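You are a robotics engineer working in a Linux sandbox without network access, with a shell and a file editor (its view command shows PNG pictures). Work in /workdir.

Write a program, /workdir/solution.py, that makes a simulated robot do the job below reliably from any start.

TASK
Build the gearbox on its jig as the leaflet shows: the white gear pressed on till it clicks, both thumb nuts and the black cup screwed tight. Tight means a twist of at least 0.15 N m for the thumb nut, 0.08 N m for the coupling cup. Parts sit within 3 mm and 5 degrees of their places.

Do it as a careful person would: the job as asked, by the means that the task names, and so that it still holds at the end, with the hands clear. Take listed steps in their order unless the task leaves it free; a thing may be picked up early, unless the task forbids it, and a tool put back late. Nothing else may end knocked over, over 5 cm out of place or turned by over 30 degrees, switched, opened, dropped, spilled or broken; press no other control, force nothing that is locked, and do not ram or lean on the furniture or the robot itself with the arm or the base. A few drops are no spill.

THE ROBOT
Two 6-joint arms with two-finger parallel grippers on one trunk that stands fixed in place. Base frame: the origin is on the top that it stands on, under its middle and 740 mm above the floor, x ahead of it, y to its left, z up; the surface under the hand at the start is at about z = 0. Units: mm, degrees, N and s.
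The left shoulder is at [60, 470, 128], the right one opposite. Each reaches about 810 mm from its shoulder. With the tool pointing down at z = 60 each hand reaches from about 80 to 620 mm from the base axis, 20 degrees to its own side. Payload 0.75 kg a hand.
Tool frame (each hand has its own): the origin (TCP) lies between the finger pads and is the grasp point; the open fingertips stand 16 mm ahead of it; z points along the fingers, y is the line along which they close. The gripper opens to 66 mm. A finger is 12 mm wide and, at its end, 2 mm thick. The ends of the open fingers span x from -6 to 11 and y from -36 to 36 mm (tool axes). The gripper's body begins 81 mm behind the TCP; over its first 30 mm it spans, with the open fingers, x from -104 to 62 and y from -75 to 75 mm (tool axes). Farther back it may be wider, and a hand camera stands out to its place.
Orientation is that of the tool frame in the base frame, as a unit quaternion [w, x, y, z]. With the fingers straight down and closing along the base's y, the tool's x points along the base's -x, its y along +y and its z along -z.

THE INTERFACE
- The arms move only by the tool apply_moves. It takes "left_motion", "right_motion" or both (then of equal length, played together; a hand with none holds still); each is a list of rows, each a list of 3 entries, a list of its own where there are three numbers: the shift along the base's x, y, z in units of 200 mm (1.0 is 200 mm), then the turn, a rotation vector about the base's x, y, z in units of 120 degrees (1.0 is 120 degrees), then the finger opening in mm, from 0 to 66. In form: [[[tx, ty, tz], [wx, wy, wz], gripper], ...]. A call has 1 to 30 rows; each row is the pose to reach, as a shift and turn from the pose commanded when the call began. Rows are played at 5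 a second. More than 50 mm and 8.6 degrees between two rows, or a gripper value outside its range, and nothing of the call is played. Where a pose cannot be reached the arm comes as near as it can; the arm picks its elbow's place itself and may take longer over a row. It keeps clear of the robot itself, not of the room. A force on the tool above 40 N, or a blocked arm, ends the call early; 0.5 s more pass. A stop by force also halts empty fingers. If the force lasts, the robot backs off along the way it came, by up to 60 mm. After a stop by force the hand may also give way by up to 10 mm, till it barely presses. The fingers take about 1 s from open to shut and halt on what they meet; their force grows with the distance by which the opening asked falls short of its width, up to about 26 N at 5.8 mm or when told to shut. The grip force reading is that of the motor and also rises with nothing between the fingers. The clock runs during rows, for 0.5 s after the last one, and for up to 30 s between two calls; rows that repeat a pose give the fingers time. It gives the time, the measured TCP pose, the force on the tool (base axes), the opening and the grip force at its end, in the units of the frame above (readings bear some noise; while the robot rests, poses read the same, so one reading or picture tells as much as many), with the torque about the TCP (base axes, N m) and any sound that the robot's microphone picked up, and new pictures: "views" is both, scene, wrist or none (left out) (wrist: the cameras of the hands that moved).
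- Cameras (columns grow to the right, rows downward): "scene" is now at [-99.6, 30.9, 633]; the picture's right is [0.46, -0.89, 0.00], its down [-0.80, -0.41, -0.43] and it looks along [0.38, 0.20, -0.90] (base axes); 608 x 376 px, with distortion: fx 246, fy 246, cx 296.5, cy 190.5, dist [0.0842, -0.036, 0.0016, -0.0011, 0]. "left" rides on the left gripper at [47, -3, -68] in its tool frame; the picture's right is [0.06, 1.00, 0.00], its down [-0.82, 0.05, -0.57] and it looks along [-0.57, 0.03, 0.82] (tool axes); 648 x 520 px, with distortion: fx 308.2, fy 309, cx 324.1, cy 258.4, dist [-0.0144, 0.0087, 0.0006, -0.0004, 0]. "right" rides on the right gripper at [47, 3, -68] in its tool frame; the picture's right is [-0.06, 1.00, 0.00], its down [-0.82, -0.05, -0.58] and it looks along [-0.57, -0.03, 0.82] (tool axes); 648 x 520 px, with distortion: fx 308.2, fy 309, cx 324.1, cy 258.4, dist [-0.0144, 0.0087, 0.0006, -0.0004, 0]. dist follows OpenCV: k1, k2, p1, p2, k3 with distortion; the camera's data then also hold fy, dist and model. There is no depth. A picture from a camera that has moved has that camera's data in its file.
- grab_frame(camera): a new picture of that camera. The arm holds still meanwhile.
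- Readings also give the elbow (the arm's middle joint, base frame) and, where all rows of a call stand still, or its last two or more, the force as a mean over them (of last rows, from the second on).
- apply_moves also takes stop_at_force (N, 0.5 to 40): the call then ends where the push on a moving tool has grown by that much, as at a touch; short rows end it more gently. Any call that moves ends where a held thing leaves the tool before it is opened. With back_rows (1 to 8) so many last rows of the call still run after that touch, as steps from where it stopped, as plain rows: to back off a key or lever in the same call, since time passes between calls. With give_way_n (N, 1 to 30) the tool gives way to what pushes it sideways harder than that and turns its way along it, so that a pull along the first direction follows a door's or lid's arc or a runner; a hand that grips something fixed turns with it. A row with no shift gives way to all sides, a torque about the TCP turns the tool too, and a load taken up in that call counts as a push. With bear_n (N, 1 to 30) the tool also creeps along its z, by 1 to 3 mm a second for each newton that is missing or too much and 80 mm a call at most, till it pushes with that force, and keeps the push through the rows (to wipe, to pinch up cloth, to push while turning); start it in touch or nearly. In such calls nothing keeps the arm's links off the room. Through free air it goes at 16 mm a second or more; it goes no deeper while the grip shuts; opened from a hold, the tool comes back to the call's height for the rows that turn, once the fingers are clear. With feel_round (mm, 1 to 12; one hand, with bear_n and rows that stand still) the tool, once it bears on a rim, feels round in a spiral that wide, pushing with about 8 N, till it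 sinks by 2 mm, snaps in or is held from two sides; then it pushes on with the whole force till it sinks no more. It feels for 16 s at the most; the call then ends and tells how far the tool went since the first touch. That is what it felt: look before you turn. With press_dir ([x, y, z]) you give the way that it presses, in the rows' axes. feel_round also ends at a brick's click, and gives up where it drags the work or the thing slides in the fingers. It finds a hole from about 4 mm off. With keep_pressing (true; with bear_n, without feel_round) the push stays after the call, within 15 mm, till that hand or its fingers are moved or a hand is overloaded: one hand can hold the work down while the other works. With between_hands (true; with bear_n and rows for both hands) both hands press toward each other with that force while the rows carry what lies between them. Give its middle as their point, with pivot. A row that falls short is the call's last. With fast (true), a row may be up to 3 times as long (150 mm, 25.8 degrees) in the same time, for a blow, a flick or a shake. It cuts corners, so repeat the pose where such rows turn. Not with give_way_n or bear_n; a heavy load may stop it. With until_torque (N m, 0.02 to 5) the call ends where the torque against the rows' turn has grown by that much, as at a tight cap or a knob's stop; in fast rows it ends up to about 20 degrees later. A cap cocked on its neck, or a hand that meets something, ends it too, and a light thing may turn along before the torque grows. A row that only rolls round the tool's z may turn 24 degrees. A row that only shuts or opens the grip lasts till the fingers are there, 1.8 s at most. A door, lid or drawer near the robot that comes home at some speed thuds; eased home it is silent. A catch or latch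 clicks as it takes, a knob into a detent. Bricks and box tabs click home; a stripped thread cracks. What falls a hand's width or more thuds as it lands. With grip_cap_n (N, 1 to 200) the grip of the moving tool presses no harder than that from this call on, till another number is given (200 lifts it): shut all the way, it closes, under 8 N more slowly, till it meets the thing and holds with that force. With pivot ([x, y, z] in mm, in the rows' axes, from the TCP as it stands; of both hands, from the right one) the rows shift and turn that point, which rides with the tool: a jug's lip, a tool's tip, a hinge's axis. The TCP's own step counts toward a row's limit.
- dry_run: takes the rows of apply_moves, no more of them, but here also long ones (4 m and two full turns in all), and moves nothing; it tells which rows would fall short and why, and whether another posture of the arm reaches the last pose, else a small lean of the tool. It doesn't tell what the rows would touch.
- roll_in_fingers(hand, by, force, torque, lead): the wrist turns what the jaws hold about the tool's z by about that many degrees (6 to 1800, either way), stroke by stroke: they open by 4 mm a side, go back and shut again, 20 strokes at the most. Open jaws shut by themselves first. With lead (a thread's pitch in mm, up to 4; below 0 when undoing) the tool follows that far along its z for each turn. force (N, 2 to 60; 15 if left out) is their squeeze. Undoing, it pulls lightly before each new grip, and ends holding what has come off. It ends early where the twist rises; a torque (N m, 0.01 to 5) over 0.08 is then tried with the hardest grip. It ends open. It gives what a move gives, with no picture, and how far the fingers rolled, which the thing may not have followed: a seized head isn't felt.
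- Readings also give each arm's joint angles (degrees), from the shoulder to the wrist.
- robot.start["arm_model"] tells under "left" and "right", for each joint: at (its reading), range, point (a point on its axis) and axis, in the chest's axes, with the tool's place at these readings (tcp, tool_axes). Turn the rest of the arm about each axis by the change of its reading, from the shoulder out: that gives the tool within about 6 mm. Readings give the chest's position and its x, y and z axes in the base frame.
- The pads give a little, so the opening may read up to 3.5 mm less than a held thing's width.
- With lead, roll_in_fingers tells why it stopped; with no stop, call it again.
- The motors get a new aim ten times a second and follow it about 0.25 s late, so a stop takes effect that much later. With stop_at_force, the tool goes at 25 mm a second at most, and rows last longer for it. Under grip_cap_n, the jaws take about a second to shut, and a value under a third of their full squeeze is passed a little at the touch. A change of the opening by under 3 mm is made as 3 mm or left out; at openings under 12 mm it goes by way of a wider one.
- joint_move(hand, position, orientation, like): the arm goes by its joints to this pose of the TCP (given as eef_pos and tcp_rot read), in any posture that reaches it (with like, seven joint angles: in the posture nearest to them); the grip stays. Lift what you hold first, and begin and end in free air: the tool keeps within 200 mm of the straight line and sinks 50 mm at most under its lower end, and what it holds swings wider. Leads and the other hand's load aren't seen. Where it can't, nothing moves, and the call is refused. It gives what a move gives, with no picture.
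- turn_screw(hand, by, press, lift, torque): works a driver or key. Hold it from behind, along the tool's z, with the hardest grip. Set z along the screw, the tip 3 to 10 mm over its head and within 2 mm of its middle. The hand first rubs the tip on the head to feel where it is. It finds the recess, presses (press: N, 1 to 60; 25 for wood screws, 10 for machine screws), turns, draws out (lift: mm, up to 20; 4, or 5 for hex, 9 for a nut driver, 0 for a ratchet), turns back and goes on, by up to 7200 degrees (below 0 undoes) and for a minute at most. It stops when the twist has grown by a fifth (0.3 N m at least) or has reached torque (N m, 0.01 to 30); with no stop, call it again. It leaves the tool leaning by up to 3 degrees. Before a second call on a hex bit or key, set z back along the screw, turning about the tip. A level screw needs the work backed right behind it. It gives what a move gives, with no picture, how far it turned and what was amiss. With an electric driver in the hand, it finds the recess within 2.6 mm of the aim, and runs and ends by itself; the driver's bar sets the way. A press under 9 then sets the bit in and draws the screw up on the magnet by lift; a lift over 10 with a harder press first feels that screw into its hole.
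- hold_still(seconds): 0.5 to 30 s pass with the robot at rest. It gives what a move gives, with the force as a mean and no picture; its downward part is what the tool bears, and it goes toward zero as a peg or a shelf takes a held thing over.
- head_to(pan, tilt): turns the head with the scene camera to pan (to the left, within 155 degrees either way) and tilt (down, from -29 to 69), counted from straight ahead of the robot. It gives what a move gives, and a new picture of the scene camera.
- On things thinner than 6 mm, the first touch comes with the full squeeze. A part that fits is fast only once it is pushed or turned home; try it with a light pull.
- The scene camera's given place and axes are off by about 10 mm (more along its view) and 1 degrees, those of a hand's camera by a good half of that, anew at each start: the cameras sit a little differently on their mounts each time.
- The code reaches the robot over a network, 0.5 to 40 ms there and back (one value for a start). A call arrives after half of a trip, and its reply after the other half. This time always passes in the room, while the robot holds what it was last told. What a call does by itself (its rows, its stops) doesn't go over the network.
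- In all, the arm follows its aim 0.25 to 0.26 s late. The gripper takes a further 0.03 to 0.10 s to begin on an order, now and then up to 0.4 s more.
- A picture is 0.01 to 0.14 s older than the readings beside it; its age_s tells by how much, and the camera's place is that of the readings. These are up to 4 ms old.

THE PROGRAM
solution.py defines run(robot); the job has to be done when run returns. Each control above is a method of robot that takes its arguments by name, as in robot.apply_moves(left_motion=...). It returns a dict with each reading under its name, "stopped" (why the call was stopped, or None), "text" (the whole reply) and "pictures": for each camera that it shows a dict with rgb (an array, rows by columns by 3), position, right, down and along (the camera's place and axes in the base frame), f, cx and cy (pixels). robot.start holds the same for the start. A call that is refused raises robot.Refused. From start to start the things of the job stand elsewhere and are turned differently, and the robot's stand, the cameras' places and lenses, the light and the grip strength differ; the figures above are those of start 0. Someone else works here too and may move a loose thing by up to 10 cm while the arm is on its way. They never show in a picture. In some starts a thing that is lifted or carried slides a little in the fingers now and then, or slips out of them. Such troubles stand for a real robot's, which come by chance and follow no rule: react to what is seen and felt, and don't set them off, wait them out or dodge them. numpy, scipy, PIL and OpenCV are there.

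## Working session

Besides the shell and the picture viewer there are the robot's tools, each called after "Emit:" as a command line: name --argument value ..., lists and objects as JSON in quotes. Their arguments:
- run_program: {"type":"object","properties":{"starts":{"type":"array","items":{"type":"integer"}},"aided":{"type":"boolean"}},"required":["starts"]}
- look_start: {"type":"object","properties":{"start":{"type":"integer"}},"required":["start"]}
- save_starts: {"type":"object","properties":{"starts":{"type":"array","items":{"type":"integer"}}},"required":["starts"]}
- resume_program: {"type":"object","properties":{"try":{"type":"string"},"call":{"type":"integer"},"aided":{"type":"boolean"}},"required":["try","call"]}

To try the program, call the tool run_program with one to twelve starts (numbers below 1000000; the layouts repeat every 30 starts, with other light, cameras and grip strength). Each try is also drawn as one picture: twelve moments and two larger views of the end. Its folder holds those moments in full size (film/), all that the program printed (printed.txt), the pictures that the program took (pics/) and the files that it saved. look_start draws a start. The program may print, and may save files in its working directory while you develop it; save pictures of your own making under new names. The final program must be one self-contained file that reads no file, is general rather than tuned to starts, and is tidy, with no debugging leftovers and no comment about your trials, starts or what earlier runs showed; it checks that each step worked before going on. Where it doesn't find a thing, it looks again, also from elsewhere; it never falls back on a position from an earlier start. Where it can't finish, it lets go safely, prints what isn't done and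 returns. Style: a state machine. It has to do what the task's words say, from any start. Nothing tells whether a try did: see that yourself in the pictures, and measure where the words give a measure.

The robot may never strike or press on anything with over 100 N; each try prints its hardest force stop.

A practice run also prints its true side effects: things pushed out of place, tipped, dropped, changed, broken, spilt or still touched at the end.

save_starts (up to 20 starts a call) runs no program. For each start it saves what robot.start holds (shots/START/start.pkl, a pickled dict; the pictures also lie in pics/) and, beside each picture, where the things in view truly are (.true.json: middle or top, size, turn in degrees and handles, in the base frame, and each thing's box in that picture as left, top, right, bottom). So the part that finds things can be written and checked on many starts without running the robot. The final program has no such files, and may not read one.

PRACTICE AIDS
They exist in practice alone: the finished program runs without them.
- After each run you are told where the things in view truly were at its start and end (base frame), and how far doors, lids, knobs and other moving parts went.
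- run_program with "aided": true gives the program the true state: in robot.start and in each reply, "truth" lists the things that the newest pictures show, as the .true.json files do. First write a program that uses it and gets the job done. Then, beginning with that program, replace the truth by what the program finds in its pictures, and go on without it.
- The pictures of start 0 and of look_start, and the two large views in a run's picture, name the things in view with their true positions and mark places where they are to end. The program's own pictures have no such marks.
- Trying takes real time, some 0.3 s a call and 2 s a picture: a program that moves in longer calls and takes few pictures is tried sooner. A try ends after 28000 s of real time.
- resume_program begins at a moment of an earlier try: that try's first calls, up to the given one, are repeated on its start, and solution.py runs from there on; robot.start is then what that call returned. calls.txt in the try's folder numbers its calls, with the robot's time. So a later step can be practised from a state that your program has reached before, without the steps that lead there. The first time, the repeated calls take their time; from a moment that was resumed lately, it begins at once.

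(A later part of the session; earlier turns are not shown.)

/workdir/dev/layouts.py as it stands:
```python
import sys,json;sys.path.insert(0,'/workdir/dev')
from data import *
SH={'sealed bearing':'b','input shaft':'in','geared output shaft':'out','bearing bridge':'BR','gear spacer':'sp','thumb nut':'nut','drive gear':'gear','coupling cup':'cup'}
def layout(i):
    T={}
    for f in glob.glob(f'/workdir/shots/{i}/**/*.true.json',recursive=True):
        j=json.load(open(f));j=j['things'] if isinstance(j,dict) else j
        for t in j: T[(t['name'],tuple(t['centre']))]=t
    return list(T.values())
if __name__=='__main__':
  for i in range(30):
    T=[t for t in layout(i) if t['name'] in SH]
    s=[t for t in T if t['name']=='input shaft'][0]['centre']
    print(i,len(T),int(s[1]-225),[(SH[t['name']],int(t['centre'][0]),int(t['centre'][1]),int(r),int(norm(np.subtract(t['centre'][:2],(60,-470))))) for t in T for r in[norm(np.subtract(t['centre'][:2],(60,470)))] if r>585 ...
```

```bash
cd /workdir && cat src/40_arm.py src/50_plan.py
```

```text
# ---------------------------------------------------------------- the arms

SHOULDERS = {"left": np.array([60.0, 470.0, 128.0]), "right": np.array([60.0, -470.0, 128.0])}
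JOINT_AXES = np.eye(3)[[2, 1, 1, 2, 1, 2]]
LINKS = np.array([(0, 0, 0), (59.55, 0, 300), (0, 0, 200), (0, 0, 100), (0, 0, 199.75), (0, 0, 0)])
MIRRORED = JOINT_AXES[:, 2] > 0
FRICTION = np.array([0.15, 0.5, 0.38, 0.2, 0.25, 0.2])
TREMOR = np.array([0.25, 0.8, -0.7, 0.35, 0.45, 0.6])
STIFFNESS = np.array([0.75, 4.6, 4.0, 0.18, 0.65, 0.18])
OPEN = 66.0


def forward(side, joints):
    rotation, position = np.eye(3), SHOULDERS[side]
    for axis, link, angle in zip(JOINT_AXES, LINKS, joints):
        rotation = rotation @ turn(axis * angle)
        position = position + rotation @ link
    return pose(position, rotation)


def wrist_offset(side, tool):
    return tool[:3, 3] - LINKS[4, 2] * tool[:3, 2] - SHOULDERS[side]


def backward(side, tool):
    """Joint angles for a tool pose, with the elbow up."""
    wrist = wrist_offset(side, tool)
    upper, fore, span = norm(LINKS[1]), LINKS[2, 2] + LINKS[3, 2], norm(wrist)
    crook = np.arctan2(LINKS[1, 0], LINKS[1, 2])
    at_shoulder = np.arccos(np.clip((upper**2 + span**2 - fore**2) / (2 * upper * span), -1, 1))
    at_elbow = np.arccos(np.clip((upper**2 + fore**2 - span**2) / (2 * upper * fore), -1, 1))
    shoulder, elbow = np.degrees([np.arctan2(norm(wrist[:2]), wrist[2]) - at_shoulder - crook,
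                                  np.pi - at_elbow + crook])
    forearm = turn(heading(wrist) * UP) @ turn((0, shoulder + elbow, 0))
    hand = Rotation.from_matrix(forearm.T @ tool[:3, :3]).as_euler("ZYZ", degrees=True)
    return np.array([heading(wrist), shoulder, elbow, *hand])


def finer_joints(side, tool, angles):
    """The joint angles that best fit both rounded readings, of the tool and of the joints."""
    angles = np.delete(angles, 2) * np.where(MIRRORED & (side == "left"), -1, 1)

    def misses(joints):
        return np.r_[gap_between(tool, forward(side, joints)), joints - angles]
    miss, slopes = jacobian(misses, angles)
    return angles - np.linalg.lstsq(slopes, miss, rcond=None)[0]


def sag(joints):
    """How far each joint rests beyond its command under the arm's weight."""
    upper, fore = np.sin(np.radians([joints[1] + 11, joints[1] + joints[2]]))
    return np.array([0, 0.55 * upper + 0.3 * fore, 0.85 * fore, 0, 0, 0])


class Setback(Exception):
    """Something went otherwise than planned."""


class Arm:
    """One arm. Poses are true ones: the readings are corrected by what its camera has seen."""

    def __init__(self, robot, side):
        self.robot, self.side = robot, side
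        self.base, self.offsets, self.heard = np.eye(4), np.zeros(6), ""
        self.read(robot.start)
        self.command = self.joints - sag(self.joints)
        self.opening = OPEN
        picture = robot.start["pictures"][side]
        axes = np.column_stack([picture[name] for name in ("right", "down", "along")])
        camera = pose(picture["position"], Rotation.from_matrix(axes).as_matrix())
        self.mount = self.given_mount = inverse(forward(side, self.joints)) @ camera

    def read(self, reply):
        self.reply = reply
        w, x, y, z = reply[self.side + "_tcp_rot"]
        tool = pose(reply[self.side + "_eef_pos"], Rotation.from_quat([x, y, z, w]).as_matrix())
        self.joints = finer_joints(self.side, tool, reply[self.side + "_joint angles"])
        self.gap = reply[self.side + "_finger_gap"]
        self.heard += reply.get("heard") or ""
        self.force = np.array(reply[self.side + "_wrist_force"])  #DBG

    def tool_at(self, joints):
        return self.base @ forward(self.side, joints + self.offsets)

    def joints_for(self, tool):
        return backward(self.side, inverse(self.base) @ tool) - self.offsets

    @property
    def tool(self):
        return self.tool_at(self.joints)

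    def reaches(self, tool):
        joints = self.joints_for(tool)
        return (norm(wrist_offset(self.side, inverse(self.base) @ tool)) < 592
                and joints[1] < 67 and joints[2] < 172 and abs(joints[3]) < 100
                and 15 < joints[4] < 122 and abs(joints[5]) < 168)

    def play(self, commands, opening=None, **options):
        """Sends joint commands as rows of tool poses."""
        self.opening = self.opening if opening is None else opening
        start = forward(self.side, self.command)
        rows = []
        for command in commands:
            tool = forward(self.side, command)
            rows.append([((tool[:3, 3] - start[:3, 3]) / 200).tolist(),
                         (turn_vector(tool[:3, :3] @ start[:3, :3].T) / 120).tolist(),
                         float(self.opening)])
        self.read(self.robot.apply_moves(**{self.side + "_motion": rows}, **options))
        stopped = self.reply["stopped"]
        astray = stopped or "out of reach" in self.reply["text"]
        self.command = self.joints - sag(self.joints) if astray or "bear_n" in options else np.array(commands[-1])
        record(self)  #DBG
        if stopped and "torque grew" not in stopped:
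            raise Setback(stopped)

    def stance(self, tool):
        """A pose as bearing and distance from the shoulder, height, yaw and lean."""
        offset = tool[:3, 3] - SHOULDERS[self.side]
        lean = swing(-UP, tool[:3, 2])
        joints = self.joints_for(tool)
        near = joints[0] - joints[5] - joints[3] * np.cos(np.radians(joints[4]))
        yaw = near + wrap(heading(-turn(-lean) @ tool[:3, 0]) - near)
        return np.array([heading(offset), norm(offset[:2]), offset[2], yaw, *lean])

    def way(self, start, end, count):
        """Poses from start to end, in an arc round the shoulder and within the wrist's range."""
        stances = np.linspace(self.stance(start), self.stance(end), count + 1)[1:]
        return [pose(SHOULDERS[self.side] + s[1] * direction(s[0]) + s[2] * UP,
                     pointing_down(s[3], s[4:])) for s in stances]

    def move(self, *goals, step=35.0, opening=None, rest=0):
        """Goes through these poses, leading each joint by its sag and friction."""
        commands, tool, joints = [self.command], self.tool, self.joints
        lead = (self.command - joints + sag(joints)).clip(-FRICTION, FRICTION)
        for goal in goals:
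            count = int(np.ceil(max(norm(goal[:3, 3] - tool[:3, 3]) / step,
                                    norm((self.stance(goal) - self.stance(tool))[3:]) / 7.5, 1)))
            for tool in self.way(tool, goal, count):
                previous, joints = joints, self.joints_for(tool)
                lead = (lead + 8 * (joints - previous) * FRICTION).clip(-FRICTION, FRICTION)
                commands += self.within_limits(commands[-1], joints - sag(joints) + lead)
        last, end = commands[-2:]
        commands[-1:] = [last + share * (end - last) for share in (0.6, 0.88, 1)]
        commands = commands[1:] + commands[-1:] * rest
        for first in range(0, len(commands), 22):
            self.play(commands[first:first + 22], opening)

    def within_limits(self, start, end):
        """The commands after start up to end, each no farther than a row may go."""
        change = inverse(forward(self.side, start)) @ forward(self.side, end)
        count = int(max(norm(change[:3, 3]) / 48, norm(turn_vector(change[:3, :3])) / 8.3)) + 1
        return list(np.linspace(start, end, count + 1)[1:])

    def settle(self, goal, within=1.0, point=(0, 0, TIP), twist=1.0, tries=8):
        """Comes to the goal with a dying tremor, which leaves the joints clear of their friction."""
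        wanted = self.joints_for(goal)
        centre = wanted - sag(wanted)
        tremor = [centre + TREMOR * size for size in (1, 1, -0.8, -0.8, 0.6, 0.6, -0.4, 0)]
        for attempt in range(tries):
            self.play(self.within_limits(self.command, tremor[0]) + tremor[1:])
            self.command = centre + (0.5 if attempt else 0.8) * (self.joints - wanted)
            miss = apply(self.tool, point) - apply(goal, point)
            if max(norm(miss[:2]), abs(miss[2])) < within and abs(gap_between(goal, self.tool)[5]) < twist:
                return True
        return False

    def yielding(self, joints, force, point):
        """How far the joints give way when a point of the tool bears down with this force."""
        slopes = jacobian(lambda q: apply(self.tool_at(q), point), joints)[1]
        return -force * np.degrees(slopes[2]) / 1000 / STIFFNESS

    def bear(self, goal, force, point=(0, 0, TIP), rows=8, tremor=1.0):
        """Goes toward the goal and bears down there, trembling so that nothing sticks."""
        wanted = self.joints_for(goal)
        end = wanted - sag(wanted) + self.yielding(wanted, force, point)
        ramp = [*np.linspace(self.command, end, rows + 1)[1:], end, end, end]
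        sizes = [1] * rows + [0.8, 0.4, 0]
        self.play([command + (FRICTION + 0.2) * tremor * size * (-1) ** k
                   for k, (command, size) in enumerate(zip(ramp, sizes))])

    def dip(self, depth):
        """Lowers the tool with the shoulder alone, so that it keeps its aim."""
        angle = np.degrees(depth / norm((self.tool[:3, 3] - SHOULDERS[self.side])[:2]))
        commands = np.tile(self.command, (int(1.2 * depth) + 2, 1))
        commands[:, 1] = (self.joints - sag(self.joints) + FRICTION)[1] + np.linspace(0, angle, len(commands))
        self.play(commands)

    def scribble(self, aim, point, reach, rows):
        """Rubs a point of the tool round the aim in widening loops while it bears down lightly."""
        wanted = self.joints_for(shifted(self.tool, (*(aim - apply(self.tool, point))[:2], 0)))
        levers = norm(jacobian(lambda q: apply(self.tool_at(q), point), wanted)[1][:2], axis=0)
        centre = wanted - sag(wanted)
        size, phase = reach * np.linspace(0.1, 1.7, rows).clip(0, 1), np.arange(rows) * 2 * np.pi / 5.3
        loops = np.tile(centre, (rows, 1))
        loops[:, 0] += np.sin(phase) * ((size + 0.8) / levers[0] + FRICTION[0])
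        loops[:, 4] += np.cos(phase) * ((size + 0.3) / levers[4] + FRICTION[4])
        loops[:, 5] += np.sin(0.62 * phase) * (0.25 * size + FRICTION[5])
        self.play([centre, centre, *loops, centre], bear_n=1, press_dir=[0, 0, -1])

    def twist(self, angle, pitch=0.0, **options):
        """Turns the tool round the line between its pads, following a thread of this pitch."""
        pivot, lead = self.tool @ pose((PAD_X, 0, 0)), self.command - self.joints
        angles = np.linspace(0, angle, int(abs(angle) / 23) + 2)[1:]
        self.play([self.joints_for(pivot @ flat_pose(0, 0, a, pitch * a / 360) @ pose((-PAD_X, 0, 0))) + lead
                   for a in angles], fast=True, **options)

    def grip(self, opening, force=200):
        self.play([self.command], opening, grip_cap_n=force)

    def look(self):
        self.play([self.command], views="wrist")
        VIEWS.append(dict(side=self.side, pic=self.reply["pictures"][self.side], q=self.joints, gap=self.gap, truth=self.reply.get("truth"), call=len(LOG), tag=TAG[0], cal=(self.base, self.offsets, self.mount)))  #DBG
        return View(self, self.reply["pictures"][self.side], self.joints, self.gap)


class Calibration:
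    """Finds an arm's joint offsets, its camera's mount and the jig's pose from pictures."""

    SPREAD = np.array([2.5] * 5 + [5.0] * 3 + [0.5] * 3 + [100.0, 100.0, 20.0])

    def __init__(self, arm, jig):
        self.arm, self.first_jig, self.jig = arm, jig, jig
        self.x = np.zeros(14)
        self.sights, self.fingers = [], None

    def unpack(self, x):
        return (np.array([0, *x[:5]]), nudged(self.arm.given_mount)(x[5:11]),
                self.first_jig @ flat_pose(*x[11:]))

    def add_fingers(self, views):
        """Fits the open fingers, which stand still in the picture while all else changes."""
        rgb = np.median([view.rgb for view in views], axis=0).astype(np.uint8)
        blend = View(self.arm, {**views[0].picture, "rgb": rgb}, views[0].joints, views[0].gap)
        blend.fingers = []
        camera, mounted, span = blend.camera, nudged(self.arm.given_mount), np.arange(-13, 13.1, 1.0)
        fit = Fit([blend], lambda eye: finger_outline(blend.gap), lambda x: camera @ inverse(mounted(x)),
                  self.SPREAD[5:11], (9, 6, 4, 2.5, 1.5), grid(span, span, span))
        if fit.support > 0.7:
            self.fingers = fit
            self.x[5:11] = fit.x
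            self.solve()
        return fit.support > 0.7

    def add_jig(self, view):
        """Uses this view if the jig is clearly seen in it."""
        fit = fit_jig(view, self.jig, 6 if len(self.sights) > 3 else 24)
        if fit.support < 0.55 or fit.share < 0.4:
            return False
        self.add_sight(fit)
        return True

    def add_sight(self, fit):
        self.sights.append(fit)
        self.solve()

    def misses(self, x):
        offsets, mount, jig = self.unpack(x)
        seen = [(fit, inverse(forward(self.arm.side, fit.views[0].joints + offsets) @ mount) @ jig)
                for fit in self.sights]
        if self.fingers:
            seen.append((self.fingers, inverse(mount)))
        return np.concatenate([
            ((fit.views[0].pixels(apply(frame, fit.matches[0])) - fit.matches[1]) * fit.matches[2]).sum(1)
            for fit, frame in seen])

    def solve(self):
        prior = np.diag(1 / self.SPREAD**2)
        for width in (100, 100, 3, 1, 1):
            misses, slopes = jacobian(self.misses, self.x)
            weighted = slopes.T * (0.3 / (1 + (misses / width) ** 2))
            self.x = self.x - np.linalg.solve(weighted @ slopes + prior, weighted @ misses + prior @ self.x)
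        self.arm.offsets, self.arm.mount, self.jig = self.unpack(self.x)
        self.miss = np.median(abs(self.misses(self.x)))
# ---------------------------------------------------------------- planning

ROBOT_BODIES = [(pose(), [cylinder(48, 0, 90), cylinder(35, 0, 650)]),
                *((pose((*shoulder[:2], 0)), [cylinder(100, 0, 12), cylinder(66, 0, 190)])
                  for shoulder in SHOULDERS.values())]
STAND_SOLIDS = [box((-20, 20), (-100, 22), (0, 14))]
STEEPEST = 40


def hand_points(gap):
    """Points on the outside of the fingers, the camera and the gripper's body, in the tool's frame."""
    tip, root = grid((-1, 4.5, 10), (0, 2), [TIP]), grid((-29, -2, 25), (6, 36), [-60])
    finger = np.linspace(tip, root, 20).reshape(-1, 3) + (0, gap / 2, 0)
    return np.vstack([finger, finger * (1, -1, 1), grid((-35, 0, 30), np.arange(-75, 76, 15), (-81, -111)),
                      grid((40, 62), (-21, 0, 21), (-62, -100)), grid((-105, -70), (-21, 0, 21), (-96, -116))])


def clearance(points, bodies):
    return min(solid.distance(apply(inverse(frame), points)).min() for frame, solids in bodies for solid in solids)


def headroom(points, bodies):
    """How far these points are above the bench and the bodies, each ringed by a slope."""
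    needed = np.zeros(len(points))
    for frame, solids in bodies:
        for solid in solids:
            heights = apply(frame, solid.corners)[:, 2]
            level = apply(inverse(frame), points * (1, 1, 0) + heights.mean() * UP)
            needed = np.maximum(needed, heights.max() - 1.5 * (solid.distance(level) - 25).clip(0))
    return (points[:, 2] - needed).min()


def back_wall(foot):
    """The leaflets lean back along the far side of the bench."""
    return pose((foot, 0, 0)), [Solid(np.vstack([grid((0, 400), (-999, 999), [0]), grid((135, 400), (-999, 999), [270])]))]


def pitched(yaw, pitch):
    """Tool axes that are leaned about the line along which the fingers close."""
    return pointing_down(yaw, lean_toward(yaw, pitch))


def slant_of(held):
    """The angle between the fingers and the axis of a part, given its pose in the tool's frame."""
    return 180 - tilt_of(held)


def grasp_axes(part):
    """The tool axes with which the fingers would close level and square on a part."""
    if part.kind is BRIDGE:
        yaws, pitches = heading(part.pose[:3, 1]) + np.array([0, 180]), range(-30, 31, 5)
    elif abs(part.pose[2, 2]) < 0.99:
        yaws, pitches = heading(part.pose[:3, 2]) + np.array([0, 180]), range(-48, 49, 3)
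    else:
        yaws, pitches = range(0, 360, 15), range(-40, 41, 10)
    return [pitched(yaw, pitch) for yaw in yaws for pitch in pitches]


def grasp_pose(part, axes):
    kind = part.kind
    depth = min(8.0, (kind.height - kind.tips_at) / 2)
    tool = pose(apply(part.pose, (kind.tips_at + depth) * UP) - axes @ (PAD_X, 0, TIP - depth), axes)
    floor = apply(part.pose, kind.corners)[:, 2].min()
    return shifted(tool, UP * max(0.0, floor + 1.5 - apply(tool, hand_points(kind.width)[:6])[:, 2].min()))


def carrying(kind, held, target, yaw):
    """The tool pose that brings a held part to a target; a round part leaves the yaw free."""
    if kind is BRIDGE:
        return target @ inverse(held)
    axes = pointing_down(yaw)
    axes = turn(swing(axes @ held[:3, 2], target[:3, 2])) @ axes
    return pose(target[:3, 3] - axes @ held[:3, 3], axes)


def viewpoint(arm, target, axes, distance):
    """The tool pose from which the camera sees the target ahead of the fingers."""
    return pose(target - axes @ (arm.mount[:3, 3] + distance * np.array([-0.25, 0, 0.97])), axes)


def awkwardness(arm, tool, gap, bodies):
    """A cost for a tool pose that grows as the room round the hand shrinks and the joints near their ends."""
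    if not (arm.reaches(tool) and arm.reaches(shifted(tool, 35 * UP))):
        return np.inf
    points = apply(tool, hand_points(gap))
    room = clearance(points, bodies)
    if room < 0.5 or points[240:, 2].min() < 8:
        return np.inf
    return 2 * max(0.0, 8 - room) + 0.2 * max(0.0, 20 - room) + abs(arm.joints_for(tool)[5]) / 100


def cheapest(options, trouble):
    """The option with the least cost, from (cost, option) pairs."""
    cost, option = min(options, key=lambda pair: pair[0], default=(np.inf, None))
    if cost == np.inf:
        raise Setback(trouble)
    return option
```

```bash
cd /workdir && cat src/60_job.py
```

```text
# ---------------------------------------------------------------- the job

class Step:
    """A part and its seat on the jig.

    Each gate is a height over the seat at which the part meets a hole or a pin, with the height
    under which it has surely gone through. A threaded part has a pitch and a torque.
    """

    def __init__(self, name, kind, y, z, gates, pitch=0.0, torque=0.0):
        self.name, self.kind, self.seat = name, kind, pose((0, y, z))
        self.gates, self.pitch, self.torque = gates, pitch, torque


STEPS = [
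    Step("lower output bearing", BEARING, OUTPUT_Y, 16, [(4, 2.6)]),
    Step("lower input bearing", BEARING, INPUT_Y, 16, [(4, 2.6)]),
    Step("output shaft", OUTPUT_SHAFT, OUTPUT_Y, 13, [(11, 4)]),
    Step("input shaft", INPUT_SHAFT, INPUT_Y, 13, [(12.5, 4)]),
    Step("bridge", BRIDGE, np.mean(POSTS_Y), 46, [(43, 39), (22.3, 13)]),
    Step("first thumb nut", NUT, POSTS_Y[0], 54, [(14.3, 10)], pitch=1.0, torque=0.2),
    Step("second thumb nut", NUT, POSTS_Y[1], 54, [(14.3, 10)], pitch=1.0, torque=0.2),
    Step("upper output bearing", BEARING, OUTPUT_Y, 54, [(16, 10), (4, 2.6)]),
    Step("upper input bearing", BEARING, INPUT_Y, 54, [(35, 30), (19, 13), (4, 2.6)]),
    Step("spacer", SPACER, INPUT_Y, 62, [(27, 22), (11, 5)]),
    Step("white gear", GEAR, INPUT_Y, 70, [(19, 7)]),
    Step("black cup", CUP, INPUT_Y, 79, [(10, 7.5)], pitch=1.25, torque=0.12),
]
BENCH = ((0, 620), (-320, 700))
PARKED = {"left": pose((300, 540, 260), pointing_down(-30)), "right": pose((330, -470, 260), pointing_down(30))}
# Views of the bench: place, yaw and pitch of the tool.
BENCH_VIEWS = {
    "left": [((380, 470, 280), 70, 0), ((430, 530, 280), 0, -10), ((400, 330, 280), 0, -10),
             ((400, 140, 250), -35, 0), ((330, 190, 300), -90, 0), ((210, 150, 280), -130, 0),
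             ((240, 370, 280), -170, 0), ((350, 610, 300), -90, -5), ((330, 400, 310), -90, 0)],
    "right": [((420, -310, 290), 45, 0), ((330, -330, 280), 90, 0), ((190, -240, 280), 130, 0),
              ((290, -110, 280), 90, 10), ((400, -180, 250), 45, 0), ((300, -130, 280), -50, -5)]}
# Views of the jig: the tool's yaw, the bearing and size of its lean, and the least distance.
JIG_VIEWS = {
    "left": [(-170, 0, 0, 215), (-130, -100, 16, 225), (-90, -40, -13, 240), (-90, -90, 8, 200),
             (-40, -85, -14, 215), (0, -30, 16, 210), (40, 40, -5, 220)],
    "right": [(70, 70, 28, 400), (130, 95, 42, 320), (10, 45, 42, 320), (-40, 80, 45, 260),
              (-70, 85, 42, 240)]}


class Job:
    """The state machine. Each state is a method that returns the next state, or None at the end."""

    def __init__(self, robot):
        self.robot = robot
        self.left, self.right = Arm(robot, "left"), Arm(robot, "right")
        self.arm = self.right
        self.jig, self.surveyed = None, False
        self.steps, self.loose, self.fitted, self.stands = list(STEPS), [], [], []
        self.part, self.held, self.fastened = None, None, False
        self.visits = Counter()

    def run(self):
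        state = self.survey
        while state:
            self.visits[state] += 1
            if self.visits[state] > 10:
                break
            note(self, state)  #DBG
            try:
                state = state()
            except (Setback, self.robot.Refused) as setback:
                print(f"{self.step.name}: {setback}")
                say("SETBACK", setback)  #DBG
                state = self.recover
        self.finish()

    # ---- what is known

    @property
    def step(self):
        return self.steps[0]

    @property
    def seat(self):
        return self.jig @ self.step.seat

    def things(self):
        """Everything on the bench but the part that is being worked on."""
        return [(self.jig, JIG_SOLIDS), *self.stands,
                *(part.body for part in self.fitted + self.loose if part is not self.part)]

    def obstacles(self, spot):
        """What a hand at this spot has to keep clear of."""
        near = [body for body in self.things() if norm(body[0][:2, 3] - spot[:2]) < 260]
        return [*near, *ROBOT_BODIES, back_wall(max(self.jig[0, 3] + 155, spot[0] + 22))]

    def missing(self, kind):
        return sum(step.kind is kind for step in self.steps) - sum(part.kind is kind for part in self.loose)

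    def take_stock(self, views, area):
        """Replaces what is known of the loose parts in an area by what these views show."""
        self.part = None
        self.loose = [part for part in self.loose if not inside(area, part.spot)]
        hiding = [(self.jig, JIG_SOLIDS), *(part.body for part in self.fitted), *ROBOT_BODIES]
        for kind in dict.fromkeys(step.kind for step in self.steps):
            if self.missing(kind):
                self.loose += find_parts(kind, self.missing(kind), views, area, hiding, self.loose + self.fitted)
        self.stands = self.stands or [(pose((*part.spot[:2], 0), self.jig[:3, :3]), STAND_SOLIDS)
                                      for part in self.loose if part.kind is INPUT_SHAFT]
        for part in self.loose: say(" have", *versus(self, part))  #DBG

    def look_at_jig(self):
        """A view whose pose is corrected by where it shows the jig."""
        view = self.arm.look()
        bodies = [part.body for part in self.fitted]
        bodies.append((self.part.pose if self.held is None else view.tool @ self.held, self.part.kind.solids))
        spread = np.array([0.7, 0.7, 0.4, 0.15, 0.15, 0.2]) * (1 if self.arm is self.left else 4)
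        reaches = (3, 2, 1.5) if self.arm is self.left else (6, 4, 3, 2, 1.5)
        fit = Fit([view], jig_outline, nudged(self.jig), spread, reaches, None, JIG_SOLIDS, bodies)
        if fit.support > 0.45:
            view.correction = self.jig @ inverse(fit.pose)
        say(" jig", fit.x, fit.support, fit.share)  #DBG
        return view

    def check_hold(self, view):
        """Makes sure that the part is between the fingers and sees how it lies there."""
        kind = self.part.kind
        if not kind.width - 4 < self.arm.gap < kind.width + 3:
            raise Setback(f"the fingers stand at {self.arm.gap} mm")
        fit = fit_part([view], kind, view.tool @ self.held, (4, 1, 0.5), (1, 7, 2), view.tool @ pose((PAD_X, 0, TIP - 4)))
        say(" held", self.arm.gap, fit.x, fit.support, fit.share, *versus(self, Part(kind, fit.pose))); keep(fit)  #DBG
        if fit.support > LIKELY:
            self.held = inverse(view.tool) @ fit.pose

    # ---- moving about

    def use(self, arm):
        """Lets this arm have the bench."""
        if arm is not self.arm:
            self.travel(PARKED[self.arm.side])
            self.arm = arm

    def travel(self, goal, opening=None):
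        """Goes to the goal, lifting the hand and what it holds over everything on the way."""
        arm = self.arm
        points = hand_points(arm.opening)
        if self.held is not None:
            points = np.vstack([points, apply(self.held, self.part.kind.corners)])
        change = arm.stance(goal) - arm.stance(arm.tool)
        count = int(max(norm(goal[:3, 3] - arm.tool[:3, 3]) / 25, norm(change[3:]) / 7)) + 1
        bodies = [] if self.jig is None else self.things()
        if self.part and self.held is None:
            bodies.append(self.part.body)
        arm.move(*(shifted(tool, UP * max(0.0, 18 - headroom(apply(tool, points), bodies)))
                   for tool in [arm.tool, *arm.way(arm.tool, goal, count)]), goal, opening=opening)

    def look_from(self, tool):
        self.travel(tool, OPEN)
        return self.arm.look()

    def look_over_bench(self, arm, turned=0):
        self.use(arm)
        tools = [pose(place, pitched(yaw + turned, pitch)) for place, yaw, pitch in BENCH_VIEWS[arm.side]]
        return [self.look_from(tool) for tool in tools if arm.reaches(tool)]

    def calibrate(self, views, jig):
        """Finds the errors of the arm in use from more views of the jig, and gives the jig's pose."""
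        arm, calibration = self.arm, Calibration(self.arm, jig)
        calibration.add_fingers(views)
        calibration.add_sight(find_jig(views))
        for yaw, bearing, lean, least in JIG_VIEWS[arm.side]:
            target, axes = apply(calibration.jig, BASE_TOP * UP), pointing_down(yaw, lean_toward(bearing, lean))
            tools = [viewpoint(arm, target, axes, distance) for distance in range(least, 500, 20)]
            for tool in [tool for tool in tools if arm.reaches(tool)][:1]:
                views.append(self.look_from(tool))
                calibration.add_jig(views[-1])
        calibration.add_fingers(views)
        say(" cal", len(calibration.sights), calibration.fingers is not None, calibration.miss, calibration.x)  #DBG
        if len(calibration.sights) < 4:
            raise Setback("the jig isn't seen clearly")
        return calibration.jig

    def grasp(self, axes, opening):
        """Closes the fingers on the part, coming from just above it."""
        arm, part = self.arm, self.part
        grasp = grasp_pose(part, axes)
        above = self.poised(grasp, 5)
        arm.move(above, opening=opening, rest=2)
        arm.settle(above, 2.0, tries=3)
        if norm(above[:3, 3] - grasp[:3, 3]) > 12:
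            arm.move(grasp @ pose(-3 * UP), step=8)
        if not arm.settle(grasp, 0.9, tries=5) and norm(gap_between(grasp, arm.tool)[:3]) > 3:
            raise Setback("the fingers don't get down beside the part")
        say(" grasp", gap_between(grasp, arm.tool))  #DBG
        arm.grip(0)
        self.held = inverse(arm.tool) @ part.pose
        self.held[1, 3] = 0
        self.loose = [other for other in self.loose if other is not part]

    def poised(self, grasp, margin):
        """The grasp drawn back until the fingertips are that far from the part."""
        nearest = apply(inverse(grasp) @ self.part.pose, self.part.kind.corners)[:, 2].min()
        return grasp @ pose((nearest - TIP - margin) * UP)

    def let_go(self):
        arm = self.arm
        self.part.pose, self.held = arm.tool @ self.held, None
        arm.grip(self.part.kind.width + 8)
        arm.move(self.poised(arm.tool, 8), step=8)

    def seating(self, held):
        """Costs and yaws of the ways for the left hand to fit a part that it holds like this."""
        kind, obstacles = self.step.kind, self.obstacles(self.seat[:3, 3])
        tools = {yaw: carrying(kind, held, shifted(self.seat, 5 * UP), yaw) for yaw in range(-180, 180, 30)}
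        return [(awkwardness(self.left, tool, kind.width + 8, obstacles) - tool[1, 0], yaw) for yaw, tool in tools.items()]

    def fits_as_held(self, arm, held):
        return arm is self.left and slant_of(held) <= self.step.kind.slant and min(self.seating(held))[0] < np.inf

    def grasps(self, part, arms):
        """Costs and (part, arm, tool axes, opening) of the ways to take a part."""
        self.part, kind = part, part.kind
        obstacles = [*self.obstacles(part.spot), part.body]
        for axes in grasp_axes(part):
            tool = grasp_pose(part, axes)
            slant = slant_of(inverse(tool) @ part.pose)
            for arm in arms:
                detour = 15 * (arm is self.right or slant > kind.slant) + 0.15 * slant + max(0.0, slant - STEEPEST)
                for opening in (kind.width + 16, kind.width + 8):
                    yield awkwardness(arm, tool, opening, obstacles) + detour, (part, arm, axes, opening)

    # ---- the states

    def survey(self):
        """Measures both arms against the jig and finds the parts."""
        self.right.base = np.eye(4)
        seen = []
        for arm in (self.left, self.right):
            views = self.look_over_bench(arm, 10 * (self.visits[self.survey] - 1))
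            first = find_jig(views)
            if first is None:
                raise Setback("the jig isn't in view")
            jig = self.calibrate(views, flat_pose(*first.pose[:2, 3], heading(first.pose[:3, 0])))
            self.jig = jig if arm is self.left else self.jig
            arm.base = self.jig @ inverse(jig)
            seen += views
        self.use(self.left)
        self.take_stock(seen, BENCH)
        self.surveyed = True
        return self.pick

    def search(self):
        """Looks round the spot where the part was last, and then over the whole bench."""
        if self.part:
            spot, self.part = self.part.spot * (1, 1, 0), None
            arm = min((self.left, self.right), key=lambda a: norm(spot - SHOULDERS[a.side]) - 100 * (a is self.arm))
            self.use(arm)
            bearing, obstacles = heading(spot - SHOULDERS[arm.side]), self.obstacles(spot)
            views = []
            for yaw in bearing + np.array([-135, -45, 45, 135]):
                tools = [viewpoint(arm, spot, pointing_down(yaw, lean_toward(bearing, lean)), 270)
                         for lean in (0, 15, -15, 30, -30)]
                views += map(self.look_from, [tool for tool in tools if awkwardness(arm, tool, OPEN, obstacles) < 5][:1])
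            self.take_stock(views, [(value - 160, value + 160) for value in spot[:2]])
        if not any(part.kind is self.step.kind for part in self.loose):
            self.visits["bench"] += 1
            if self.visits["bench"] > 3:
                print(f"{self.step.name}: not found")
                return None
            turned = 15 * (-1) ** self.visits["bench"] * self.visits["bench"]
            self.take_stock(self.look_over_bench(self.right, turned) + self.look_over_bench(self.left, turned), BENCH)
        return self.pick

    def pick(self):
        """Takes the part for this step, after a close look at it."""
        parts = [part for part in self.loose if part.kind is self.step.kind]
        if not parts:
            self.part = None
            return self.search
        part, arm, axes, opening = cheapest(
            [(cost + 60 * max(0.0, SURE - part.support), grasp)
             for part in parts for cost, grasp in self.grasps(part, (self.left, self.right))], "no hand gets at the part")
        self.part = part
        self.use(arm)
        say(" plan", arm.side, arm.stance(grasp_pose(part, axes)), opening, *versus(self, part))  #DBG
        self.travel(self.poised(grasp_pose(part, axes), 25), OPEN)
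        view = arm.look()
        turned = 0.1 if len(grasp_axes(part)) > 100 else 6
        guesses = [part.pose @ flat_pose(0, 0, spin) for spin in ((0, 180) if part.kind is BRIDGE else [0])]
        fits = [fit_part([view], part.kind, guess, (8, 8, 0.5), (0.5, 0.5, turned), bodies=self.things()) for guess in guesses]
        fit = max(fits, key=lambda fit: fit.support + 0.08 * (fit is fits[0]))
        say(" close", [(f.x, round(f.support, 2)) for f in fits], *versus(self, Part(part.kind, fit.pose))); keep(fit)  #DBG
        if fit.support < LIKELY:
            print(f"{self.step.name}: the part isn't where it was")
            return self.search
        part.pose = fit.pose
        self.grasp(min(grasp_axes(part), key=lambda other: norm(other - axes)), opening)
        arm.move(shifted(arm.tool, 20 * UP), step=8)
        self.check_hold(arm.look())
        return self.fit if self.fits_as_held(arm, self.held) else self.set_down

    def set_down(self):
        """Lays the held part on a free spot, as upright as it can be, for the left hand to take."""
        arm, kind, held = self.arm, self.part.kind, self.held
        spots = grid(np.arange(170, 400, 15), np.arange(-60, 500, 15), [6])
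        room = np.min([solid.distance(apply(inverse(frame), spots))
                       for frame, solids in self.things() + ROBOT_BODIES for solid in solids], axis=0)
        strain = sum(abs(norm(spots - SHOULDERS[a.side], axis=1) - 400).clip(120) for a in (arm, self.left))
        merit = room.clip(None, kind.radius + 45) - 0.5 * strain - 0.05 * norm(spots - arm.tool[:3, 3], axis=1)
        pitch = min(range(-STEEPEST, STEEPEST + 1), key=lambda pitch: tilt_of(pitched(0, pitch) @ held[:3, :3]))
        options = []
        for rank, spot in enumerate(spots[np.argsort(-merit)[:12]]):
            obstacles = self.obstacles(spot)
            for yaw in range(0, 360, 15):
                tool = pose(spot, pitched(yaw, pitch))
                lowest = apply(tool, np.vstack([apply(held, kind.corners), hand_points(kind.width)]))[:, 2].min()
                tool = shifted(tool, (0.7 - lowest) * UP)
                body = apply(tool @ held, np.linspace(kind.corners, np.roll(kind.corners, 2, 0), 9).reshape(-1, 3))
                crowding = 0.5 * max(0.0, 25 - clearance(body, obstacles))
                options.append((awkwardness(arm, tool, kind.width + 16, obstacles) + crowding + 0.2 * rank, tool))
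        tool = cheapest(options, "there is no room to lay the part down")
        say(" down", arm.stance(tool), tool[:3, 3], tilt_of(tool @ held))  #DBG
        self.travel(shifted(tool, 8 * UP))
        arm.settle(shifted(tool, 4 * UP), 1.5, tries=3)
        arm.dip(apply(arm.tool, TIP * UP)[2] - apply(tool, TIP * UP)[2])
        self.let_go()
        self.loose.append(self.part)
        if tilt_of(self.part.pose) > 8:
            return self.search
        self.part.pose = kind.resting(self.part.spot, heading(self.part.pose[:3, 0]))
        return self.pick

    def fit(self):
        """Carries the part over its seat, feels it through each gate and lets go."""
        arm, step = self.left, self.step
        yaw = cheapest(self.seating(self.held), "the hand doesn't get at the seat")
        seat = self.seat

        def over(height):
            return carrying(step.kind, self.held, shifted(seat, height * UP), yaw)

        def height():
            return (arm.tool @ self.held - seat)[2, 3]

        self.travel(over(step.gates[0][0] + 10))
        arm.settle(over(step.gates[0][0] + 7), 2.0, tries=3)
        view = self.look_at_jig()
        self.check_hold(view)
        if slant_of(self.held) > step.kind.slant + 10:
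            return self.set_down
        seat, foot = inverse(view.correction) @ seat, self.held[:3, 3]
        for entry, through in step.gates:
            if height() > entry + 2:
                arm.settle(over(entry + 2.5), 0.7, foot, 0.3 if step.kind is BRIDGE else 2, tries=5)
                say(" over", entry, gap_between(seat, arm.tool @ self.held))  #DBG
                arm.dip(3.5)
                say(" dip ", gap_between(seat, arm.tool @ self.held), arm.force)  #DBG
            for reach in (1.0, 1.6, 2.2, 2.8, 3.4):
                if height() < through:
                    break
                if height() < entry - 3:
                    arm.scribble(apply(arm.tool, foot), foot, 0, 12)
                else:
                    arm.scribble(seat[:3, 3], foot, reach, 24)
                say(" scr ", gap_between(seat, arm.tool @ self.held), arm.force)  #DBG
            if height() > through + 1:
                raise Setback("the part doesn't go down")
        self.let_go()
        return self.check

    def check(self):
        """Sees from two sides whether the part sits in its place."""
        arm, step, seat = self.left, self.step, self.seat
        arm.move(pose(seat[:3, 3] + (step.kind.height + 60) * UP, pointing_down(arm.stance(arm.tool)[3])), opening=OPEN)
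        views = [self.look_at_jig()]
        self.travel(viewpoint(arm, seat[:3, 3], pitched(-20, 20), 175))
        views.append(self.look_at_jig())
        fits = [fit_part(views, step.kind, shifted(seat, lift * UP), (2, 2, 3), (5, 5, 0.5), bodies=self.things())
                for lift in np.arange(0, step.gates[0][0] + 2, 2.5)]
        fit = max(fits, key=lambda fit: fit.support)
        self.part.pose = fit.pose
        *aside, high = (fit.pose - seat)[:3, 3]
        say(" check", gap_between(seat, fit.pose)[:3], tilt_of(fit.pose), fit.support, fit.share, *versus(self, self.part)); keep(fit)  #DBG
        if fit.support < LIKELY:
            print(f"{step.name}: the part isn't at its seat")
            return self.search
        in_line = norm(aside) < 2 and tilt_of(fit.pose) < 7
        if in_line and not self.fastened and high < step.gates[-1][1] + 1 and (step.pitch or step.kind is GEAR):
            return self.screw if step.pitch else self.press
        if in_line and high < 1.4:
            self.fitted.append(Part(step.kind, seat))
            self.steps.pop(0)
            self.part, self.fastened, arm.heard = None, False, ""
            self.visits.clear()
            return self.pick if self.steps else None
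        print(f"{step.name}: {high:.1f} mm high, {norm(aside):.1f} mm aside, {tilt_of(fit.pose):.0f} degrees askew")
        if self.fastened:
            return self.screw if step.pitch else self.press
        self.loose.append(self.part)
        return self.pick

    def press(self):
        """Pushes the gear home with the fingertips, harder and harder until it clicks."""
        arm, tips = self.left, (4, 0, TIP)

        def over(height):
            axes = pointing_down(-90)
            return pose(apply(self.seat, (GEAR.height + height) * UP) - axes @ tips, axes)

        self.travel(over(14), 20)
        arm.settle(over(5), 0.8, tips, 3)
        for force in (8, 14, 20, 24, 28, 32):
            if "snap" in arm.heard:
                break
            arm.bear(over(1.5), force, tips)
            say(" press", force, gap_between(over(0), arm.tool), arm.force, arm.heard)  #DBG
        arm.bear(over(3), 0, tips, rows=3)
        arm.move(over(25), step=10)
        self.fastened = "snap" in arm.heard
        return self.check

    def hold_gear(self):
        """Keeps the input shaft from turning, with the right hand on the white gear."""
        arm, gear = self.right, apply(self.seat, -3.5 * UP)
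        stretch = (gear - apply(arm.base, SHOULDERS["right"]))[:2]

        def toward(short, pitch=70):
            """The hand comes from the side as far as its reach allows, which keeps the wrist bent."""
            bearing = heading(stretch) + np.interp(norm(stretch) - short, (720, 800), (20, 4))
            axes = pointing_down(bearing + 180, lean_toward(bearing, pitch))
            return pose(gear - short * direction(bearing) - axes @ (4, 0, TIP), axes)

        self.travel(shifted(self.left.tool, (0, 60, 40)))
        self.arm = arm
        try:
            self.travel(shifted(toward(80, 60), 90 * UP), OPEN)
            arm.move(shifted(toward(40), 25 * UP), step=10)
            gear = apply(inverse(self.look_at_jig().correction), gear)
            arm.settle(shifted(toward(25), 3 * UP), 2, tries=3)
            short = next((short for short in range(12) if arm.joints_for(toward(short))[1] < 69), 12)
            arm.settle(toward(short + 6), 2, tries=2)
            arm.settle(toward(short), 1.5, tries=5)
            arm.grip(0, 15)
            say(" hold", short, gap_between(toward(short), arm.tool), arm.joints, arm.gap)  #DBG
        finally:
            self.arm = self.left
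        if not GEAR.width - 7 < arm.gap < GEAR.width + 3:
            raise Setback("the right hand has missed the gear")

    def free_gear(self):
        arm = self.right
        if norm(arm.tool[:3, 3] - self.jig[:3, 3]) < 250:
            arm.grip(OPEN)
            back = arm.tool @ pose(-35 * UP)
            arm.move(shifted(back, 10 * UP), step=10)
            arm.move(shifted(back @ pose(-40 * UP), 70 * UP), PARKED["right"])

    def screw(self):
        """Turns the part down its thread, stroke by stroke, until it twice withstands the torque."""
        arm, step, kind = self.left, self.step, self.step.kind
        height = self.part.pose[2, 3] - self.seat[2, 3]
        axes = pointing_down(heading(self.seat[:3, 3] - SHOULDERS["left"]) + 155)

        def wound_back(height):
            return pose(apply(self.seat, (max(height, 0) + kind.tips_at) * UP) - axes @ (PAD_X, 0, TIP), axes)

        if kind is CUP:
            self.hold_gear()
        self.travel(wound_back(height + kind.height), kind.width + 12)
        arm.settle(wound_back(height + kind.height), 2, twist=5, tries=3)
        stops = 0
        for stroke in range(14):
            arm.settle(wound_back(height), 1.2, twist=5, tries=4)
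            arm.grip(0)
            if not kind.width - 4 < arm.gap < kind.width + 3:
                break
            start = arm.joints[5]
            arm.twist(155 - start, step.pitch, until_torque=step.torque)
            turned = arm.joints[5] - start
            height -= step.pitch * turned / 360
            stops = 0 if not arm.reply["stopped"] else stops + 1 if turned < 90 else 1
            say(" stroke", turned, height, arm.gap, apply(inverse(self.seat) @ arm.tool, (PAD_X, 0, TIP)), arm.reply["left_moment"], arm.force, arm.reply["stopped"], arm.heard)  #DBG
            arm.grip(kind.width + 7)
            if stops == 2:
                break
            arm.twist(-155 - arm.joints[5])
        arm.move(shifted(arm.tool, 45 * UP), step=8)
        self.free_gear()
        self.fastened = stops == 2
        return self.check

    def recover(self):
        """Backs off after a setback and goes on from what is still in hand."""
        arm = self.arm
        if self.held is not None and abs(arm.gap - self.part.kind.width) > 4:
            self.part.pose, self.held = self.part.kind.resting(arm.tool[:3, 3]), None
        if self.held is None:
            arm.grip(min(max(arm.opening, arm.gap + 8), OPEN))
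        arm.move(shifted(arm.tool, 30 * UP), step=8)
        if not self.surveyed:
            return self.survey
        if self.held is not None:
            return self.fit if self.fits_as_held(arm, self.held) else self.set_down
        if self.part and norm((self.part.pose - self.seat)[:2, 3]) < 15:
            self.free_gear()
            return self.check
        return self.search

    def finish(self):
        """Lays down what is still held, takes the hands clear and tells what is left."""
        endings = [self.set_down] if self.held is not None else []
        if self.jig is not None and self.arm is self.left:
            endings.append(self.free_gear)
        for ending in [*endings, lambda: self.travel(PARKED[self.arm.side])]:
            try:
                ending()
            except (Setback, self.robot.Refused) as setback:
                print(setback)
        print("Not done: " + ", ".join(step.name for step in self.steps) if self.steps else "The gearbox is built.")


def run(robot):
    return debug(robot)  #DBG
    Job(robot).run()
```

```bash
cd /workdir && cat dev/build.py dev/none.py dev/o.sh; ls dev; cat dev/debug.py 2>/dev/null; ls runs | tail -20; ls runs/028_start0 | head -20
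```

```text
import sys,glob,re
# usage: build.py [exp file | final]
arg=sys.argv[1] if len(sys.argv)>1 else None
parts=[open(f).read().rstrip('\n') for f in sorted(glob.glob('/workdir/src/*.py'))]
s='\n\n\n'.join(parts)+'\n'
lib=s+'\n'+open('/workdir/dev/dbg.py').read()
open('/workdir/dev/lib.py','w').write(lib)
if arg=='final':
    s=''.join(l for l in s.splitlines(True) if '#DBG' not in l);open('/workdir/solution.py','w').write(s)
elif arg: open('/workdir/solution.py','w').write(lib+'\n'+'\n'.join(open(a).read() for a in sys.argv[1:]))
compile(open('/workdir/solution.py').read(),'solution.py','exec')

#!/bin/bash
# o.sh run from to [grep]
awk -v a=$2 -v b=$3 '{n=substr($1,2,length($1)-2)+0; if(n>=a&&n<=b) print}' /workdir/runs/$1/out.txt | grep -E "${4:-.}" | sed -E 's/np\.float64//g; s/array//g; s/ +/ /g; s/\[ /[/g; s/\. / /g; s/ \]/]/g; s/-0 /0 /g' | sed -E "s/(bearing|output shaft|input shaft|bridge|thumb nut|spacer|white gear|cup) (\[[0-9 .-]*\])/\2/; s/[(),]//g" | cut -c1-170
an3.py
an_settle.py
ba2.pkl
ba2.py
base0.py
build.py
cover.py
crops.py
crops2.py
crowd.py
data.py
dbg.py
dimfit.py
dimfit2.py
dims.py
exp1.py
exp2.py
exp3.py
exp4.py
exp5.py
exp_common.py
exp_settle.py
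exp_survey.py
exp_two.py
fake.py
findtest.py
fing.py
geo.py
kin1.py
kin2.py
layouts.py
lib.py
mont.py
none.py
o.sh
ortho.py
resid.py
right23.pkl
sagfit.py
seedtest.py
sf.py
show.py
showheld.py
side.py
stiff.py
t1.py
txt.py
013_start23
014_start23
015_start23
016_start23
017_start23
018_start23
019_start23
020_start23
021_start23
022_start23
023_start23
024_start0
025_start0
026_start23
027_start23
028_start0
028_start2
028_start23
028_start7
028_start9
calls.txt
film
film.png
log.pkl
out.txt
pics
printed.txt
solution.py
```

```bash
cd /workdir && cat dev/sf.py dev/data.py dev/fake.py
```

```text
import sys;sys.path.insert(0,'dev')
from data import *
import lib
# sf.py cols size pad run:call[,call..] ...   (call ending in n: no overlay)
cols,size,pad=map(int,sys.argv[1:4]);ims=[];lab=[];BYO={k.outline.__name__:k for k in KINDS.values()}
for a in sys.argv[4:]:
    run,calls=a.split(':');d=load(run if '_' in run else sorted(glob.glob(f'runs/*_start{run}'))[-1][5:])
    for c in calls.split(','):
        i=[k for k,v in enumerate(d['V']) if v.call+d.get('first',0)==int(c.rstrip('n'))][0];v=d['V'][i]
        if 'fits' in v.extra: n,Ps=v.extra['fits'][-1];P=Ps[-1]
        else: n,Ps=d['V'][i+1].extra['fits'][-1];P=Ps[0]
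        k=BYO[n];o=k.outline(apply(inverse(P),v.camera[:3,3]));px=v.project(apply(P,k.corners));half=np.ptp(px,axis=0).max()/2+pad
        o=o[v.sees(apply(P,o[:,:3]),[(P,k.solids)])];print(a[:12],c,'axis',np.degrees(P[:2,2]))
        ims.append(draw(v,o[:0] if c.endswith('n') else o,P,half,size/2/half,c=(px.min(0)+px.max(0))/2)[:size,:size]);lab.append(run+':'+c)
mont(ims,cols,'v/a.png',lab)
import pickle,glob,sys,os
sys.path.insert(0,'/workdir/dev')
from lib import *
from mont import mont
class FakeRobot:
    def __init__(s,start): s.start=start
def load(path,final=True):
    d=pickle.load(open(path if path.endswith('.pkl') else f'/workdir/runs/{path}/log.pkl','rb'))
    arms={}
    for side in('left','right'):
        arms[side]=Arm(FakeRobot(d['start']),side)
    if d.get('cal') is not None:
        d['jig'],arms['left'].offsets,arms['left'].mount=d['cal']
    vs=[]
    for v in d['views']:
        p=dict(v['pic']);p['rgb']=cv2.imdecode(p['png'],1)
        arm=arms[v['side']]
        if not final or v['side']=='right':
            arm=Arm(FakeRobot(d['start']),v['side']);arm.base,arm.offsets,arm.mount=v['cal']
        w=View(arm,p,v['q'],v['gap']);w.tag=v['tag'];w.truth=v['truth'];w.call=v['call'];w.extra=v
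        vs.append(w)
    d['V']=vs;d['arms']=arms
    tr=d['start'].get('truth')
    if tr and 'jig' in d:
        s=[t for t in tr if t['name']=='input shaft'][0]['centre'];d['W']=d['jig']@pose((75-s[0],225-s[1],0))
    return d
def bgr(v): return v.rgb[...,::-1].copy()
KINDS={'sealed bearing':BEARING,'input shaft':INPUT_SHAFT,'geared output shaft':OUTPUT_SHAFT,'bearing bridge':BRIDGE,'gear spacer':SPACER,'thumb nut':NUT,'drive gear':GEAR,'coupling cup':CUP}
def draw(v,o,P,half=60,sc=4,hits=None,c=None):
    px=v.project(apply(P,o[:,:3]));c=(px.min(0)+px.max(0))/2 if c is None else c
    M=np.array([[sc,0,half*sc-c[0]*sc],[0,sc,half*sc-c[1]*sc]]);im=cv2.warpAffine(bgr(v),M,(int(2*half*sc),)*2,flags=cv2.INTER_CUBIC)
    for k,q in enumerate(px): cv2.circle(im,tuple(np.round((M@[*q,1])*8).astype(int)),8,(0,255,0) if hits is None or hits[k] else (0,0,255),-1,cv2.LINE_AA,3)
    return im[::-1,::-1].copy()
def drawfit(f,half=60,sc=3): return draw(f.view,f.outline,f.pose,half,sc,f.hits)
import sys;sys.path.insert(0,'/workdir/dev')
import lib,os
from layouts import *
os.makedirs(f'/tmp/f{sys.argv[1]}',exist_ok=True);os.chdir(f'/tmp/f{sys.argv[1]}')
BY={v:k for k,v in NAMES.items()}
class Fake:
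    class Refused(Exception): pass
    def __init__(s,i):
        s.start=pickle.load(open(f'/workdir/shots/{i}/start.pkl','rb'));s.start.pop('truth',None);s.cmd={};s.gap={'left':66,'right':66};s.t=0;s.worst={};s.q={}
        for side in s.gap: a=Arm(s,side);s.cmd[side]=forward(side,a.command)
    def apply_moves(s,left_motion=None,right_motion=None,**o):
        side='left' if left_motion else 'right';rows=left_motion or right_motion;T0=prev=s.cmd[side];job=s.job;assert len(rows)<=30
        for sh,w,g in rows:
            T=pose(T0[:3,3]+200*np.array(sh),turn(120*np.array(w))@T0[:3,:3]);d=gap_between(prev,T);k=3 if o.get('fast') else 1
            assert norm(d[:3])<50*k and norm(d[3:])<8.6*k and 0<=g<=66,(d,g,TAG);prev=T;q=backward(side,T)
            m=min(69.9-q[1],177-q[2],q[2]-12,125-q[4],q[4]-7,174-abs(q[5]),110-abs(q[3]))
            if m<0: s.worst[side,TAG[0],'joint']=q.round()
            if job.surveyed:
                pts=apply(forward(side,q+sag(q)),hand_points(g));c=clearance(pts,ROBOT_BODIES+s.walls)
                if c<3: s.worst[side,TAG[0],'room']=min(round(c),s.worst.get((side,TAG[0],'room'),9))
        if 'bear_n' in o: T=shifted(T,-4*UP)
        s.cmd[side]=T;s.gap[side]=g or (job.step.kind.width if side==job.arm.side and 'screw' not in TAG[0] or side=='left' else 39);s.t+=len(rows)*.2+.5
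        r=dict(stopped='torque grew' if 'until_torque' in o else None,text='',time=s.t,pictures=s.start['pictures'],left_moment=[0,0,0])
        if 'until_torque' in o:
            s.n=getattr(s,'n',0)+1
            if s.n%2==0: s.cmd[side]=T0
        for sd in s.gap:
            q=backward(sd,s.cmd[sd]);q=q+sag(q+sag(q));T=forward(sd,q);x,y,z,w=Rotation.from_matrix(T[:3,:3]).as_quat()
            r.update({sd+'_eef_pos':T[:3,3],sd+'_tcp_rot':[w,x,y,z],sd+'_joint angles':np.insert(q*np.where(MIRRORED&(sd=='left'),-1,1),2,0),sd+'_finger_gap':s.gap[sd],sd+'_wrist_force':[0,0,0]})
        return r
class F:
    def __init__(s,p): s.pose,s.support,s.share,s.x=p,.9,1,np.zeros(1)
for i in (map(int,sys.argv[1:])):
    T=layout(i);sh=[t for t in T if t['name']=='input shaft'][0]['centre'];J=pose((sh[0]-75,sh[1]-225,0))
    parts=[Part(KINDS[t['name']],KINDS[t['name']].resting(np.array(t['centre']),t['yaw']+90,33*(t['tilt']>9),t['foot_top_z'][0]*(t['tilt']<9))) for t in T if t['name'] in KINDS]
    if len(parts)<12: parts.append(Part(SPACER,pose((508,-45,0))))
    class Cal:
        def __init__(s,a,j): s.jig,s.sights,s.fingers,s.miss,s.x=J,[1]*5,1,0,0
        add_fingers=add_sight=add_jig=lambda s,v:True
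    lib.Calibration=Cal;lib.find_jig=lambda v:F(J);lib.Fit=lambda *a:F(J);lib.fit_part=lambda v,k,g,*a,**kw:F(g);lib.find_parts=lambda k,*a:[p for p in parts if p.kind is k]
    LOG.clear();VIEWS.clear();OUT.clear();rb=Fake(i);START[0]=rb.start;job=rb.job=Job(rb);t0=time.time()
    rb.walls=[(flat_pose(*t['centre'][:2],t['yaw']+90),[Solid(np.vstack([grid((-96,96),(-210,210),[0]),grid((38,96),(-210,210),[265])]))]) for t in T if 'leaflet' in t['name']]
    op=job.left.bear
    def bear(*a,**k): op(*a,**k);job.left.heard='snap'
    job.left.bear=bear
    import io,contextlib;b=io.StringIO()
    with contextlib.redirect_stdout(b): job.run()
    L=open('out.txt').read().splitlines();rel=[(L[k-1].split('set_down ')[1].rsplit(' ',1)[0]) for k,l in enumerate(L) if ' down ' in l and 'set_down' in L[k-1]]
    print(i,len(LOG),int(rb.t),int(time.time()-t0),b.getvalue().replace('The gearbox is built.\n','ok')[-200:],rel,rb.worst,flush=True)
```

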